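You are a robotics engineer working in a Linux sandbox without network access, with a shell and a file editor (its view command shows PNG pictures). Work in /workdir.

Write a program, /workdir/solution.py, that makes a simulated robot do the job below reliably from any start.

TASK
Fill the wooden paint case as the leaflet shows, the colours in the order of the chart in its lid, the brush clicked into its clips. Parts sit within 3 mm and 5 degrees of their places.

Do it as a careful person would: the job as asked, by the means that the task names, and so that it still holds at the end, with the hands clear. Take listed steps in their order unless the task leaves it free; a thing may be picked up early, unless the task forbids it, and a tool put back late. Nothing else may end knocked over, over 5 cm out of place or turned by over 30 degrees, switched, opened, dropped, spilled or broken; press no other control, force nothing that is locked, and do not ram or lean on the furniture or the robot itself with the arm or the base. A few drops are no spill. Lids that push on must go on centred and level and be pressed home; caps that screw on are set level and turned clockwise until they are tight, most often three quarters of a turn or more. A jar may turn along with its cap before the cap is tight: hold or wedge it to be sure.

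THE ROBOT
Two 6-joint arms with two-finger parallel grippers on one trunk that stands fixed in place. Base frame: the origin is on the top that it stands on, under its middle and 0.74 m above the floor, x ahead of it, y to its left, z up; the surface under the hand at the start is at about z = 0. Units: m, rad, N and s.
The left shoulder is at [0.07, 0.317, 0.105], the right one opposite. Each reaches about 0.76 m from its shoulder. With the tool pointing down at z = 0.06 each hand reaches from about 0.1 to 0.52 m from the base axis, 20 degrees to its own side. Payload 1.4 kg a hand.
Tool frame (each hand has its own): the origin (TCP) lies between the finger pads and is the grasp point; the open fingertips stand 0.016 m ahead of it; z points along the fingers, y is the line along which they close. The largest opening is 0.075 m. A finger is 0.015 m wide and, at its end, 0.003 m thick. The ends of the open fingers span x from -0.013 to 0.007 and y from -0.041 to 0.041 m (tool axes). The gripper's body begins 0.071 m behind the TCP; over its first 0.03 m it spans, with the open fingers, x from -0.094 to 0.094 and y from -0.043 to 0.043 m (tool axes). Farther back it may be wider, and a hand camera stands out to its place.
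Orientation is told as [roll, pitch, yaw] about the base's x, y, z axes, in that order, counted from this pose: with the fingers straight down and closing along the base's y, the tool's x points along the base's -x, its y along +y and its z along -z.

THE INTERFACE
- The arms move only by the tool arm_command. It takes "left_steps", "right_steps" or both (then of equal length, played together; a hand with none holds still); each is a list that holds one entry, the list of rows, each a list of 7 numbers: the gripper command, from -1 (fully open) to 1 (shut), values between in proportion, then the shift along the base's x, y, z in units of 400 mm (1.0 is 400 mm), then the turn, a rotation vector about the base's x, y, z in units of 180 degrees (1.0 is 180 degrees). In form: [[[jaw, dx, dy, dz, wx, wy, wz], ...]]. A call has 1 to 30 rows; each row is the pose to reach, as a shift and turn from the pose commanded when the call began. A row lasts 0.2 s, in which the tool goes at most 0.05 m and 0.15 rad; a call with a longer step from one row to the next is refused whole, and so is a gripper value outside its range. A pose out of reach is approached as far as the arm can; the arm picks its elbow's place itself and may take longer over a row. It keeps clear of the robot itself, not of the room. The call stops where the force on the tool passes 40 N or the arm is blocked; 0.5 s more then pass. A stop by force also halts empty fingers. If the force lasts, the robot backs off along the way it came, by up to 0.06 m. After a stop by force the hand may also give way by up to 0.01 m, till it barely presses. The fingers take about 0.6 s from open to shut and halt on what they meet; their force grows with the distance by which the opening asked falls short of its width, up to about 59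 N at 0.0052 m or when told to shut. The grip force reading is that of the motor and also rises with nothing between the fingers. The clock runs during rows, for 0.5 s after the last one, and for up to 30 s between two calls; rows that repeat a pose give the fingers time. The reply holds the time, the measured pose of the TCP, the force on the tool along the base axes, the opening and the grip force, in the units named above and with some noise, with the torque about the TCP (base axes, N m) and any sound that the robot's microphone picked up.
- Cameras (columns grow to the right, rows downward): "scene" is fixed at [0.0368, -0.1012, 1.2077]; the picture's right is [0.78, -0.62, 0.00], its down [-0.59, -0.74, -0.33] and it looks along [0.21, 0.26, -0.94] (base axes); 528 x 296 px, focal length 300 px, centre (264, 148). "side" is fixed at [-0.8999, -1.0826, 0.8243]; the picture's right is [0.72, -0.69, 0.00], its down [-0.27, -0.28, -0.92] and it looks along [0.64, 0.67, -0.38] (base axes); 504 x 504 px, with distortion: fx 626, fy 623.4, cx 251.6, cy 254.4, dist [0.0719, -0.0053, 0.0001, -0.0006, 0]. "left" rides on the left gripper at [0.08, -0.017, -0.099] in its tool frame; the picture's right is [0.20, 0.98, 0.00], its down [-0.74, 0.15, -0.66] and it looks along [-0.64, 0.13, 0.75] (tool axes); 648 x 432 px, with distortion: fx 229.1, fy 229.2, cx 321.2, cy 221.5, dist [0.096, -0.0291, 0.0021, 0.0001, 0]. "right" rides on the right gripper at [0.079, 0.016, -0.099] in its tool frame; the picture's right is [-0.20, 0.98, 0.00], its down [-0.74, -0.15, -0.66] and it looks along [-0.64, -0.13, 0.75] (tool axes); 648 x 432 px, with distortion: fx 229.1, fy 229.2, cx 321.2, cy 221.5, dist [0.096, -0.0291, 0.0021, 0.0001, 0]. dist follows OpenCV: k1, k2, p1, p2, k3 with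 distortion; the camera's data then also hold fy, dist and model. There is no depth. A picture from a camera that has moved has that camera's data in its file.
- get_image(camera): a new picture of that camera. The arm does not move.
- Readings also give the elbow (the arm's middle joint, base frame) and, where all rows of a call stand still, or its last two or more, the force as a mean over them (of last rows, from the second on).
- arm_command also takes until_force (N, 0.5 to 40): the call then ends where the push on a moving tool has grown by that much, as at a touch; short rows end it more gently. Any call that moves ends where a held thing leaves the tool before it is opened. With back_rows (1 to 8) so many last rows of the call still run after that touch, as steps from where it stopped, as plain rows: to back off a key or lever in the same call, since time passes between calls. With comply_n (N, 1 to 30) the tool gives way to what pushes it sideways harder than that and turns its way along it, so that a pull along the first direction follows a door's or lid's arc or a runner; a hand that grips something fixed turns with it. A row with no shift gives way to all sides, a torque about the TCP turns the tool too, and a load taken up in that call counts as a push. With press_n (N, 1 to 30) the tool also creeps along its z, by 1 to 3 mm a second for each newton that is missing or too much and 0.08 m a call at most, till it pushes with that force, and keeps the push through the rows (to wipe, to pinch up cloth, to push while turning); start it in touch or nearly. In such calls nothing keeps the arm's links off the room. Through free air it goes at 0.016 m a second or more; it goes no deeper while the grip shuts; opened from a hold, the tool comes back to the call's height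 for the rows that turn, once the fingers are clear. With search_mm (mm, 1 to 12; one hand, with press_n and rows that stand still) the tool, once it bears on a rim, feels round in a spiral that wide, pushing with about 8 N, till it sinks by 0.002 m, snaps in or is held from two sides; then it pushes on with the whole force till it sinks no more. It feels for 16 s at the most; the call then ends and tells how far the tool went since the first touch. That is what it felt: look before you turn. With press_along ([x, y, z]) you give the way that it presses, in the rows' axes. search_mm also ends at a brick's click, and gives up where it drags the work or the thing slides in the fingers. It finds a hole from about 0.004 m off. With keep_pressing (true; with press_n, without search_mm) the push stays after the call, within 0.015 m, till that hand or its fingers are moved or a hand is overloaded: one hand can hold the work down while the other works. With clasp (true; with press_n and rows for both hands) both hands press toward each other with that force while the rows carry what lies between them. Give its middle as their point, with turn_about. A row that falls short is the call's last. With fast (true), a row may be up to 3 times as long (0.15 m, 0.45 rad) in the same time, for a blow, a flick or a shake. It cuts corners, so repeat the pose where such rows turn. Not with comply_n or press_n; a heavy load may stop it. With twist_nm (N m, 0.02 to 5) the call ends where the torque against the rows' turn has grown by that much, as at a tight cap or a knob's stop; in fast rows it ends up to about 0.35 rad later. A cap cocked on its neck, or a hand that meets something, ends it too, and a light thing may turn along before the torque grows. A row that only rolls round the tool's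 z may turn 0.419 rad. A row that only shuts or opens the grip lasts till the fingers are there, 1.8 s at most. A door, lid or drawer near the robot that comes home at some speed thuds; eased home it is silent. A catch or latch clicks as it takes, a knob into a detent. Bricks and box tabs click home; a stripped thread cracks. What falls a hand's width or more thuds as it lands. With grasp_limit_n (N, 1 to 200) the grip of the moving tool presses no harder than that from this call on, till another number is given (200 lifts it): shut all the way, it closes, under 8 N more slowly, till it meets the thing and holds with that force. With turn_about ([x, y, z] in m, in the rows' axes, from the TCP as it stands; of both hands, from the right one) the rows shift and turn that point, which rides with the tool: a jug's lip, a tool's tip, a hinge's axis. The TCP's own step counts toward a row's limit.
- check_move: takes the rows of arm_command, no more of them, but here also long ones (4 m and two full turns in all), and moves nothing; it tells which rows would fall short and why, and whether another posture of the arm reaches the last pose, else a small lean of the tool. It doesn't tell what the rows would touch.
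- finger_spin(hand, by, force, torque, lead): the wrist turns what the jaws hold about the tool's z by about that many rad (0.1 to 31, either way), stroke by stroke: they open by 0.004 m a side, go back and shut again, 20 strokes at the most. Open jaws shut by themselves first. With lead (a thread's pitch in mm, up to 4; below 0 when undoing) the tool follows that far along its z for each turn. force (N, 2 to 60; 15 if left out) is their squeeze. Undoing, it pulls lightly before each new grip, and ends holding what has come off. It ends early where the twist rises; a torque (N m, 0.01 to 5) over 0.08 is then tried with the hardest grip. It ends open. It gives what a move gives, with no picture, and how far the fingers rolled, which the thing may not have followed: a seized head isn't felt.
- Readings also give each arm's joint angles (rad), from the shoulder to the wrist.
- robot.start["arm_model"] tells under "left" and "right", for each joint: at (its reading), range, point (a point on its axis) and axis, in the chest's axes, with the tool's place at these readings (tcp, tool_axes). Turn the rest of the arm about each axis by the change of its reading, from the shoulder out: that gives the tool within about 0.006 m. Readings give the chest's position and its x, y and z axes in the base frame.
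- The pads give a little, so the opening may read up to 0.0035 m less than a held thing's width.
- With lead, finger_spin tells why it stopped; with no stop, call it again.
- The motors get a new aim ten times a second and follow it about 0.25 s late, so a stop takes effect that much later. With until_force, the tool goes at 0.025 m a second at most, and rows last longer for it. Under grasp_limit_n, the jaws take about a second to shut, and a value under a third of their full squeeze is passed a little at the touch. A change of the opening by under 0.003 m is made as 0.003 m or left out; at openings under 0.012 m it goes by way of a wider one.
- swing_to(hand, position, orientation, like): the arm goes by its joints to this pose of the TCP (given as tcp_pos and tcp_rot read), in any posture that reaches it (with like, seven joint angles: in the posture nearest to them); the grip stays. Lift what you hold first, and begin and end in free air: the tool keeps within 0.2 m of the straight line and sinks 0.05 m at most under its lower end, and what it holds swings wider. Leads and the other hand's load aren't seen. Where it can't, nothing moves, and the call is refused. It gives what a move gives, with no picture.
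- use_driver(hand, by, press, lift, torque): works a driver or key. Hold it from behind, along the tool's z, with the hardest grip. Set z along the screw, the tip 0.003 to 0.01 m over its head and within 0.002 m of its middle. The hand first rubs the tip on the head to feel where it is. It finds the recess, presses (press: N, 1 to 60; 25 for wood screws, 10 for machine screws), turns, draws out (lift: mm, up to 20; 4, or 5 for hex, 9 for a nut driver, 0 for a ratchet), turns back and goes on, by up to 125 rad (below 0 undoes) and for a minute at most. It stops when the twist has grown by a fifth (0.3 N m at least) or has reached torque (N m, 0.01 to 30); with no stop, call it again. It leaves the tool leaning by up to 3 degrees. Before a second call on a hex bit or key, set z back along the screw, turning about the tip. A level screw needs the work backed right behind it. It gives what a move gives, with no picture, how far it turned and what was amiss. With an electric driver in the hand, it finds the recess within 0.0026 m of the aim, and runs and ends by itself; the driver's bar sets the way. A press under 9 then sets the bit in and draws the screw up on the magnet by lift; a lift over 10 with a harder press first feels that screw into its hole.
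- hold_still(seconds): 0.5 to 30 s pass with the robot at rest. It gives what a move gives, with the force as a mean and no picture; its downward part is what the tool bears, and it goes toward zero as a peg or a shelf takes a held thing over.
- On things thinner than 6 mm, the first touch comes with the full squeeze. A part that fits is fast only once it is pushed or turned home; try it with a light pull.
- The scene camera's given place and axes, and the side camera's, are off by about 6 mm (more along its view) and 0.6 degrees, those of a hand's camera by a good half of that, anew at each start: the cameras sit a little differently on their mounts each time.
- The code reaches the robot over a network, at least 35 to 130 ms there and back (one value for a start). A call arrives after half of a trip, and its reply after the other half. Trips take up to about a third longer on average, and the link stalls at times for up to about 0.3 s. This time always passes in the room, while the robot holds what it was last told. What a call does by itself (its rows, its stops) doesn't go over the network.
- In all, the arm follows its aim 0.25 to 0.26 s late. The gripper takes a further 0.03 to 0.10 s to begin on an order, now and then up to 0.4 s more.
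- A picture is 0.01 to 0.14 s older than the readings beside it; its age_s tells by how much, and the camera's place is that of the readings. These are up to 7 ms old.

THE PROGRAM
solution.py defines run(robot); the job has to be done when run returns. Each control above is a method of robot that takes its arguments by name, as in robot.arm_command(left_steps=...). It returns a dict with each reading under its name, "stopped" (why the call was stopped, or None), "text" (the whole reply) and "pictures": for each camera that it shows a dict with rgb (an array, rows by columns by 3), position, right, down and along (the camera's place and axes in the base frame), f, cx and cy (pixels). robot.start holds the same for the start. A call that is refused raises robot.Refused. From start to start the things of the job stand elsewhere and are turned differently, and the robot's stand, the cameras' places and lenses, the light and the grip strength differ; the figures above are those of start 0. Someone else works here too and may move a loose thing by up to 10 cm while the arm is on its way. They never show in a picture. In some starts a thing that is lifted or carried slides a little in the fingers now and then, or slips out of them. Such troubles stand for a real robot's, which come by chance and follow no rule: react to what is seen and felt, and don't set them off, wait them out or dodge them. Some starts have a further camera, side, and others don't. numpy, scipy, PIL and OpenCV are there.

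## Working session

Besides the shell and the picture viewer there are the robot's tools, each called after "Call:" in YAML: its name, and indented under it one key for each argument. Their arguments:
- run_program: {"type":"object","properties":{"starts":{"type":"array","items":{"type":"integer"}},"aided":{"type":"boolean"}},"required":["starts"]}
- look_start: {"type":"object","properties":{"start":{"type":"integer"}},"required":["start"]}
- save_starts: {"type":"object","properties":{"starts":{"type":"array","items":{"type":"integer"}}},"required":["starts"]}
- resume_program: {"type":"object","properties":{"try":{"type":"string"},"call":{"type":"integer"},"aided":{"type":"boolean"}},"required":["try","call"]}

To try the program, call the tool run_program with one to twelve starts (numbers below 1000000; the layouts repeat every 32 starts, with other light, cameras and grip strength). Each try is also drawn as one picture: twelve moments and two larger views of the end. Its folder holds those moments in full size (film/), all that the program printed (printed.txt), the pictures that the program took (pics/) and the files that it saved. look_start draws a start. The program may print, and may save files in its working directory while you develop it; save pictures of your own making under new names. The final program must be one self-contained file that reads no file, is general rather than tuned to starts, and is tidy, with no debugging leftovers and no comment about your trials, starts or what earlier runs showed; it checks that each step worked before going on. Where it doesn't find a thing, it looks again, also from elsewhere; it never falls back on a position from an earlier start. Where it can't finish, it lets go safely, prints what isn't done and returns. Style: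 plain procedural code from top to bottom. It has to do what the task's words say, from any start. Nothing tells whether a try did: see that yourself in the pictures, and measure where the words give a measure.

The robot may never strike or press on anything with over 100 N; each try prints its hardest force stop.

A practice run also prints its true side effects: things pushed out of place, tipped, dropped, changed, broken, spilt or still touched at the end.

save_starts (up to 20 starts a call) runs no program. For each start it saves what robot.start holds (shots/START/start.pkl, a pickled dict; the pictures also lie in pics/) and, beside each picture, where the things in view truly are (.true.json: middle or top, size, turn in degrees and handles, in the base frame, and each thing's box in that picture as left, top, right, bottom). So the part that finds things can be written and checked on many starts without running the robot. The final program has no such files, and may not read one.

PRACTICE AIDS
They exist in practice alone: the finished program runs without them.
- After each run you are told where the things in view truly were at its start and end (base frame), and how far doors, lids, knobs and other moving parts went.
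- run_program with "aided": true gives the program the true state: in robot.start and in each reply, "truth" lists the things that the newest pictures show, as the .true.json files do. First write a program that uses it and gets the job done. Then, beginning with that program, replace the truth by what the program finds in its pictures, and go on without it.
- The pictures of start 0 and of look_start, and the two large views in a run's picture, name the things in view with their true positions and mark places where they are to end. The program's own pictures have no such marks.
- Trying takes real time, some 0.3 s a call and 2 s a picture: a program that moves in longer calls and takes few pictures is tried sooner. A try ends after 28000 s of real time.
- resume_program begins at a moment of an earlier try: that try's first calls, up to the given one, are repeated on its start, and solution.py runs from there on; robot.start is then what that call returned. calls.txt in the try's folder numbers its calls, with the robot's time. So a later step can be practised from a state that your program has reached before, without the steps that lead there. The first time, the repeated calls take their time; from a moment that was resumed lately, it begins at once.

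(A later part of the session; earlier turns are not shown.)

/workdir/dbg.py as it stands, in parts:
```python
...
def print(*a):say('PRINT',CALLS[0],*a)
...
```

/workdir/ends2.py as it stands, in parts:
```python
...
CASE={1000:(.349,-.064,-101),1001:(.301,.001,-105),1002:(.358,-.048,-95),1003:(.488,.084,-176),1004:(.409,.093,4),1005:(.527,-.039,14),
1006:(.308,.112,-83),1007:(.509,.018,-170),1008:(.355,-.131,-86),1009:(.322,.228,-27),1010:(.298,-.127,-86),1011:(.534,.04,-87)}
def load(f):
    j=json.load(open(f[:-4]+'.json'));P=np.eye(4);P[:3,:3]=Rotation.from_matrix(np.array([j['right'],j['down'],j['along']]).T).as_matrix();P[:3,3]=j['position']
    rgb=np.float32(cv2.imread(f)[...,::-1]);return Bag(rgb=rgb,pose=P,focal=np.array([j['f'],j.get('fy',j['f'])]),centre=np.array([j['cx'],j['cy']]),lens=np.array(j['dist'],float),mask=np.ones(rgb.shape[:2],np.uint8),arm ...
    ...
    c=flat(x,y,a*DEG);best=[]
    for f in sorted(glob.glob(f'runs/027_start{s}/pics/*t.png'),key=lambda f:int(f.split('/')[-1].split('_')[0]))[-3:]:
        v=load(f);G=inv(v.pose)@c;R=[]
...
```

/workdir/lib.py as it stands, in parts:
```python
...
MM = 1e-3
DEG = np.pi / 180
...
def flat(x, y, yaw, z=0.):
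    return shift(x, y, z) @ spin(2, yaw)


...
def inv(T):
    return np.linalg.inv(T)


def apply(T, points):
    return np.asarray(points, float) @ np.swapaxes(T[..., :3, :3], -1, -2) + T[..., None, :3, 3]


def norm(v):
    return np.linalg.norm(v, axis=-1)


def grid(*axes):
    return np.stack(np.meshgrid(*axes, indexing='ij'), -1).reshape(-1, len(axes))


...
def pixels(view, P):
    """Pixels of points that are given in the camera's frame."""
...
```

View /workdir/v/e0.png

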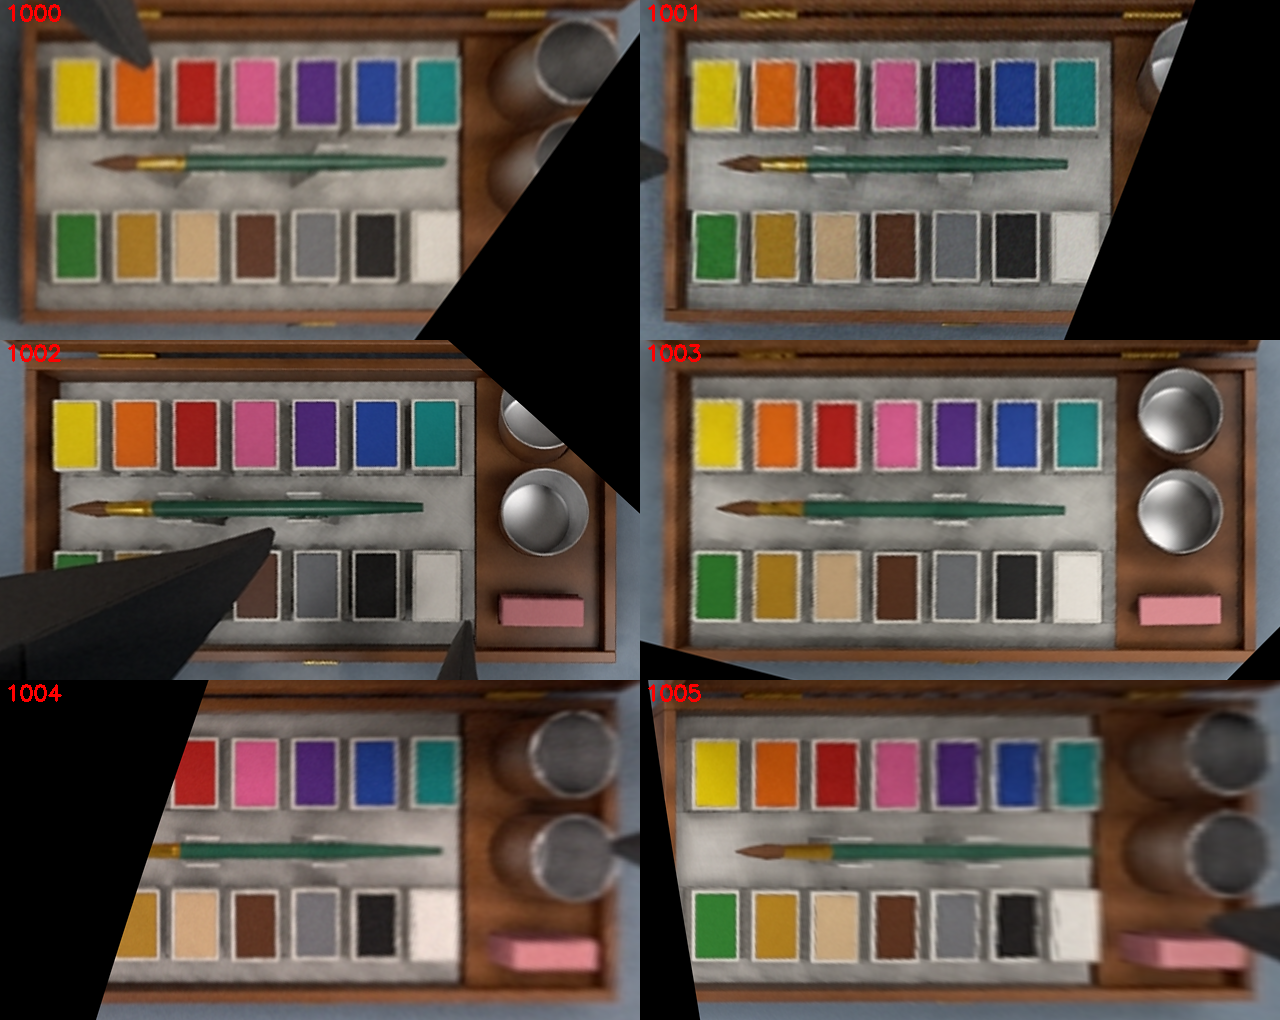

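View /workdir/v/e1.png

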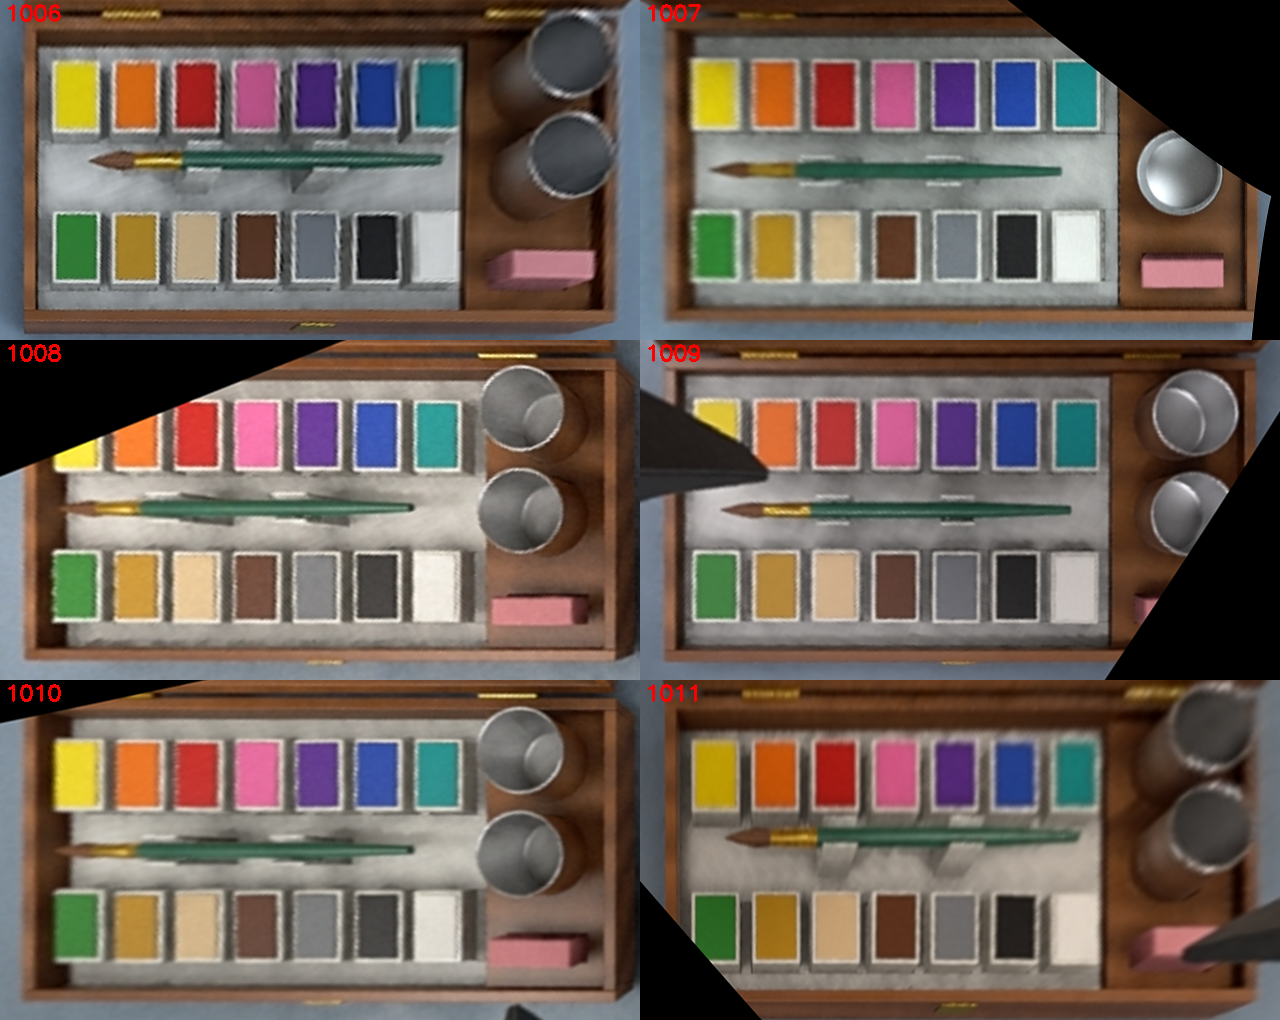

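```bash
cd /workdir && python3 - <<'EOF'
src=open('ends2.py').read()
exec(src[:src.index('ims=[]')])
rows=[]
for s in CASE:
    x,y,a=CASE[s];c=flat(x,y,a*DEG);cand=[]
    for f in sorted(glob.glob(f'runs/027_start{s}/pics/*t.png'),key=lambda f:int(f.split('/')[-1].split('_')[0]))[-7:]:
        v=load(f);G=inv(v.pose)@c;uv=pixels(v,apply(G,grid([80,145],[-70,75],[20,42])*MM))
        inside=((uv>8)&(uv<[640,424])).all(1).mean();hand=((np.abs(uv[:,0]-330)<120)&(uv[:,1]>215)).mean()
        cand.append((3*inside-hand-2*norm(apply(G,[[.11,0,.02]])[0]),v,uv,f))
    _,v,uv,f=max(cand,key=lambda t:t[0]);m=uv.mean(0);h=np.ptp(uv,axis=0).max()/2+18
    im=cv2.warpAffine(v.rgb,np.array([[160/h,0,160-m[0]*160/h],[0,160/h,160-m[1]*160/h]]),(320,320),flags=cv2.INTER_CUBIC)
    im=np.uint8(np.clip(im,0,255))[...,::-1].copy();cv2.putText(im,f'{s} {f.split("/")[-1][:-4]}',(5,18),0,.55,(0,255,255),2);rows.append(im)
cv2.imwrite('v/e2.png',np.vstack([np.hstack(rows[4*i:4*i+4]) for i in range(3)]))
EOF
for s in 1006 1007 1004; do echo == $s; awk '{print $4}' runs/027_start$s/calls.txt | sort | uniq -c | tr '\n' ' '; grep -vE '^[0-9]+ [0-9.]+ s [a-z_]+$' runs/027_start$s/calls.txt | head -5 | cut -c1-200; done
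```

```text
== 1006
    482 arm_command     208 get_image       3 swing_to == 1007
    523 arm_command     194 get_image       3 swing_to == 1004
    424 arm_command     178 get_image       3 swing_to 
```

View /workdir/v/e2.png

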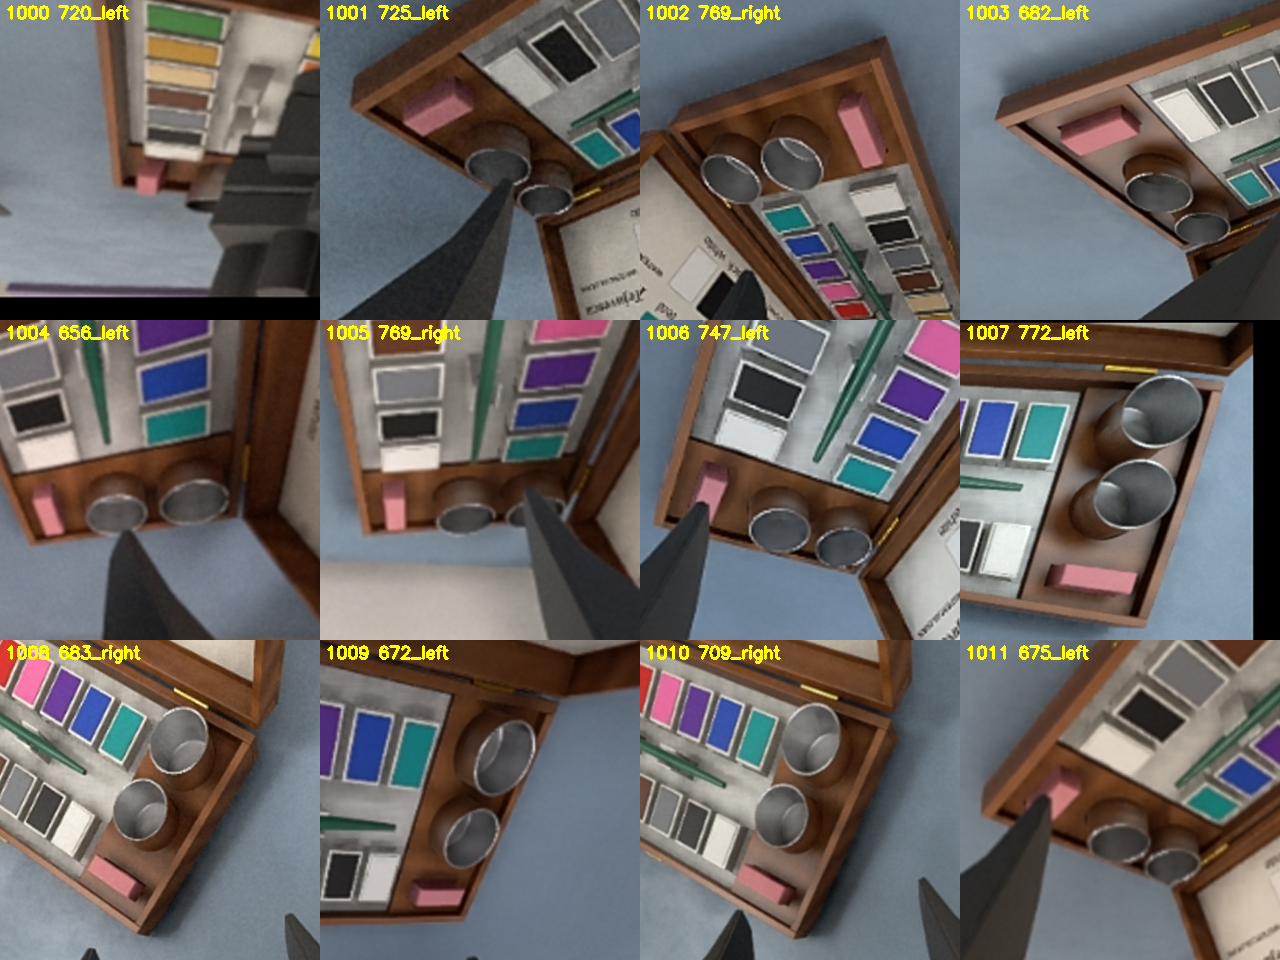

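```bash
cd /workdir && python3 - <<'EOF'
import glob,cv2,numpy as np,json,re
def pics(s):return [f for f in sorted(glob.glob(f'runs/027_start{s}/pics/*t.png'),key=lambda f:int(f.split('/')[-1].split('_')[0]))]
P=pics(1000)[-4:];ims=[]
for f in P:
    im=cv2.imread(f);cv2.putText(im,f.split('/')[-1],(5,18),0,.6,(0,255,255),2);ims.append(im)
cv2.imwrite('v/e3.png',np.vstack([np.hstack(ims[:2]),np.hstack(ims[2:])]))
for s in(1006,1007):
    P=pics(s);print(s,len(P),' '.join('%s%s:%d'%(f.split('/')[-1].split('_')[0],f.split('_')[-1][0],100*json.load(open(f[:-4]+'.json'))['position'][2]) for f in P[20:] if json.load(open(f[:-4]+'.json'))['position'][2]>.215))
EOF
```

```text
1006 210 073r:30 078l:31 082r:32 096r:21 743l:33 745l:29 747l:28
1007 196 083r:23 770l:28 772l:30 774l:33
```

View /workdir/v/e3.png

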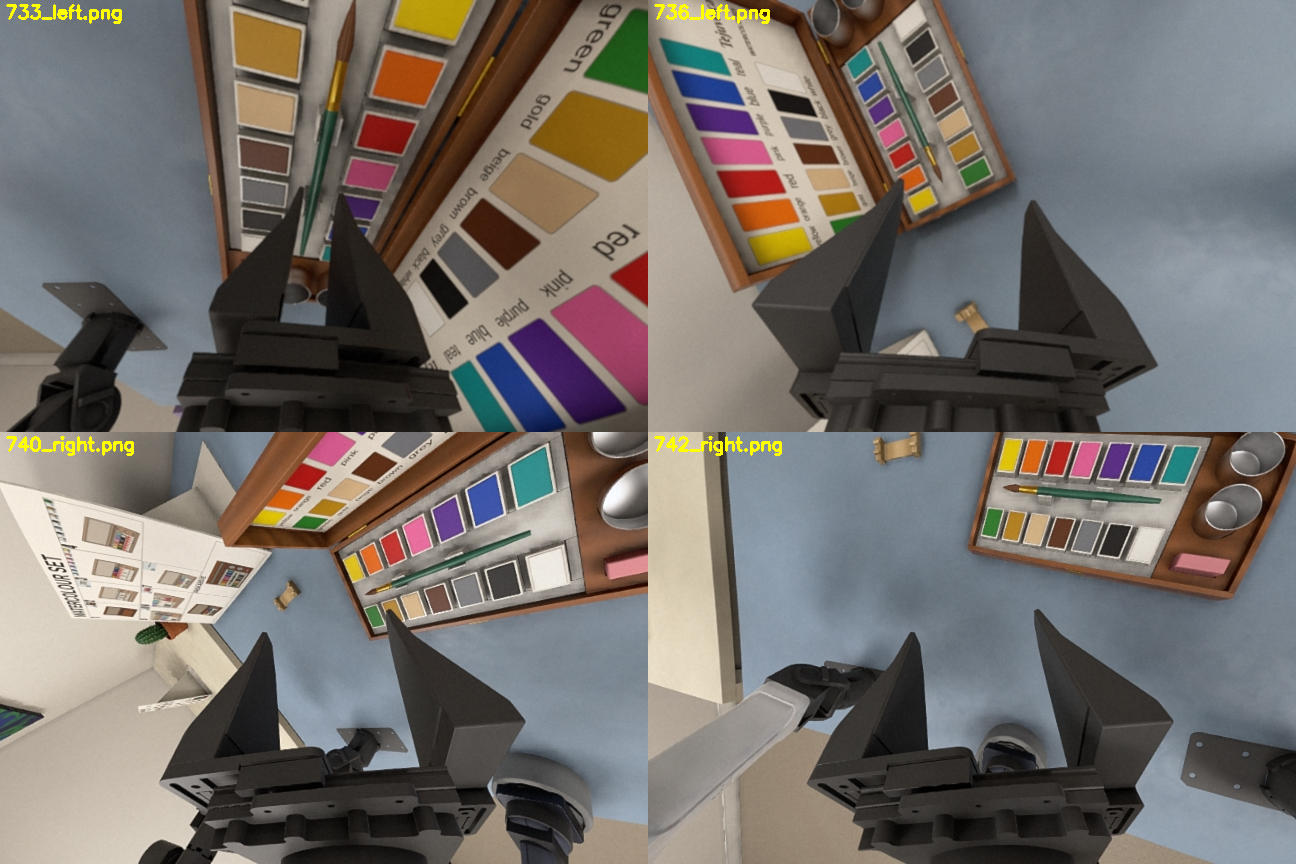

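```bash
cd /workdir && python3 - <<'EOF'
import glob,cv2,numpy as np
def pics(s,lo,hi):return [f for f in sorted(glob.glob(f'runs/027_start{s}/pics/*t.png'),key=lambda f:int(f.split('/')[-1].split('_')[0])) if lo<=int(f.split('/')[-1].split('_')[0])<=hi]
ims=[]
for s,P in((1006,pics(1006,82,130)[:10]),(1007,pics(1007,66,130)[:10])):
    for f in P:
        im=cv2.resize(cv2.imread(f),(280,187),interpolation=cv2.INTER_AREA);cv2.putText(im,f'{s} '+f.split('/')[-1][:-4],(3,14),0,.45,(0,255,255),1);ims.append(im)
cv2.imwrite('v/e4.png',np.vstack([np.hstack(ims[5*i:5*i+5]) for i in range(4)]))
EOF
grep -nE "#" solution.py | grep -v -- "# -----" | cut -c1-150; grep -niE "debug|truth|trial|start [0-9]|layout" solution.py | head; wc -l solution.py
```

```text
156:# An arm's calibration: joint offsets, joint flex, joint play, place of the base, place of the camera.
375:# The turns that leave a part looking the same, and how hard it is held (N).
553:                        # Other legs that pass close by the same spot will be blocked as well.
730:# A row holds a point, the edge's direction, the outward direction, and the contrast:
731:# 1 if the inner side is the brighter, -1 if the darker, 0 if that varies.
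800:# The share of a thing's edge points that a picture has to bear out.
1126:    # The wall fits all but one of the leaflet's groups, so there each group has to count.
1172:# The colours of the chart, in its order, as they look where the table looks like TABLE_COLOUR.
1392:            score += .03 * pose[:3, 2] @ thing.last[:3, 2]  # its top looks like its bottom, so go by how it was held
1673:CASE_PLAY = .042  # how far the case may end from where it stood
1820:        detour = best_pick(thing, grips, by_spot, slack=.008)  # it has rolled up against something: wedge a finger in
1880:# How far a part may be from where it was gripped, in the tool's axes: as it is, and after it has slid.
1935:        steer(arm, [tool(0)], [[0, 0, -1.5]])  # it lies flat, so the fingertips go right down
2397 solution.py
```

View /workdir/v/e4.png

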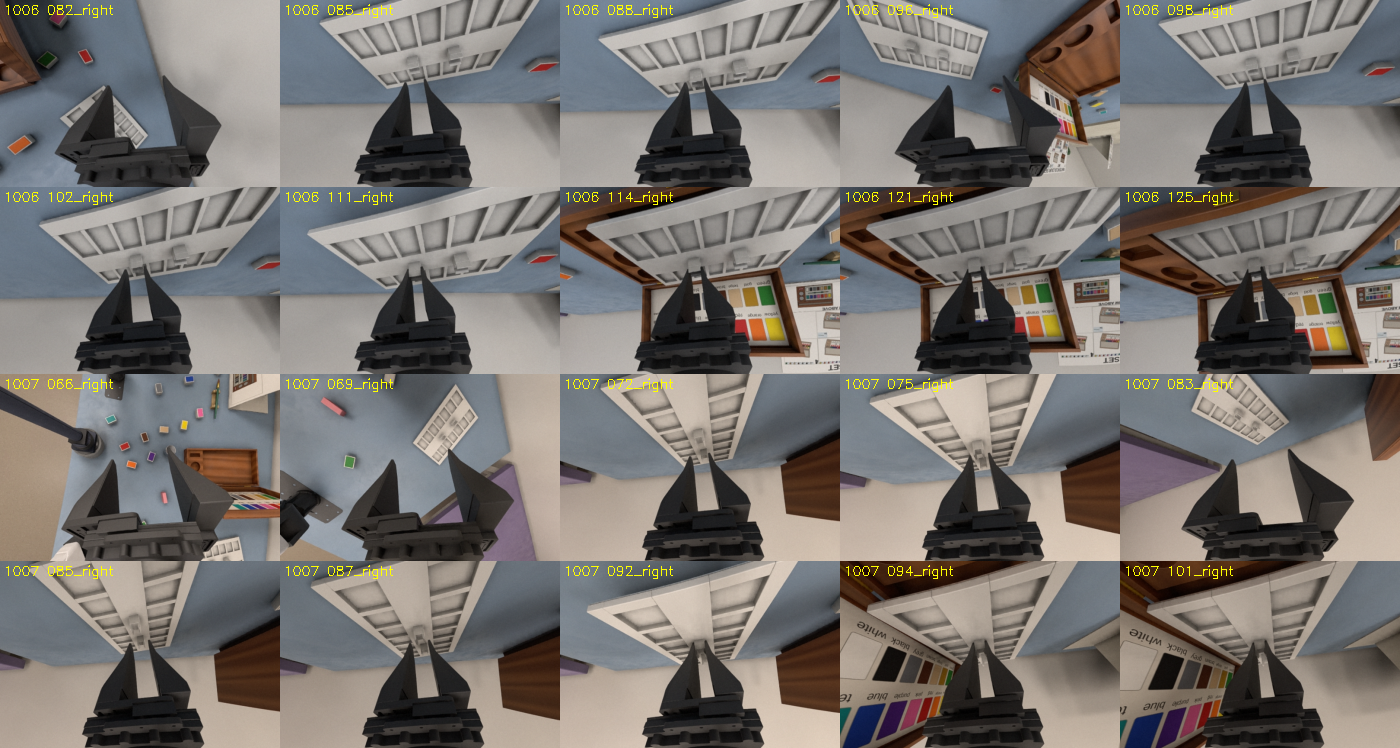

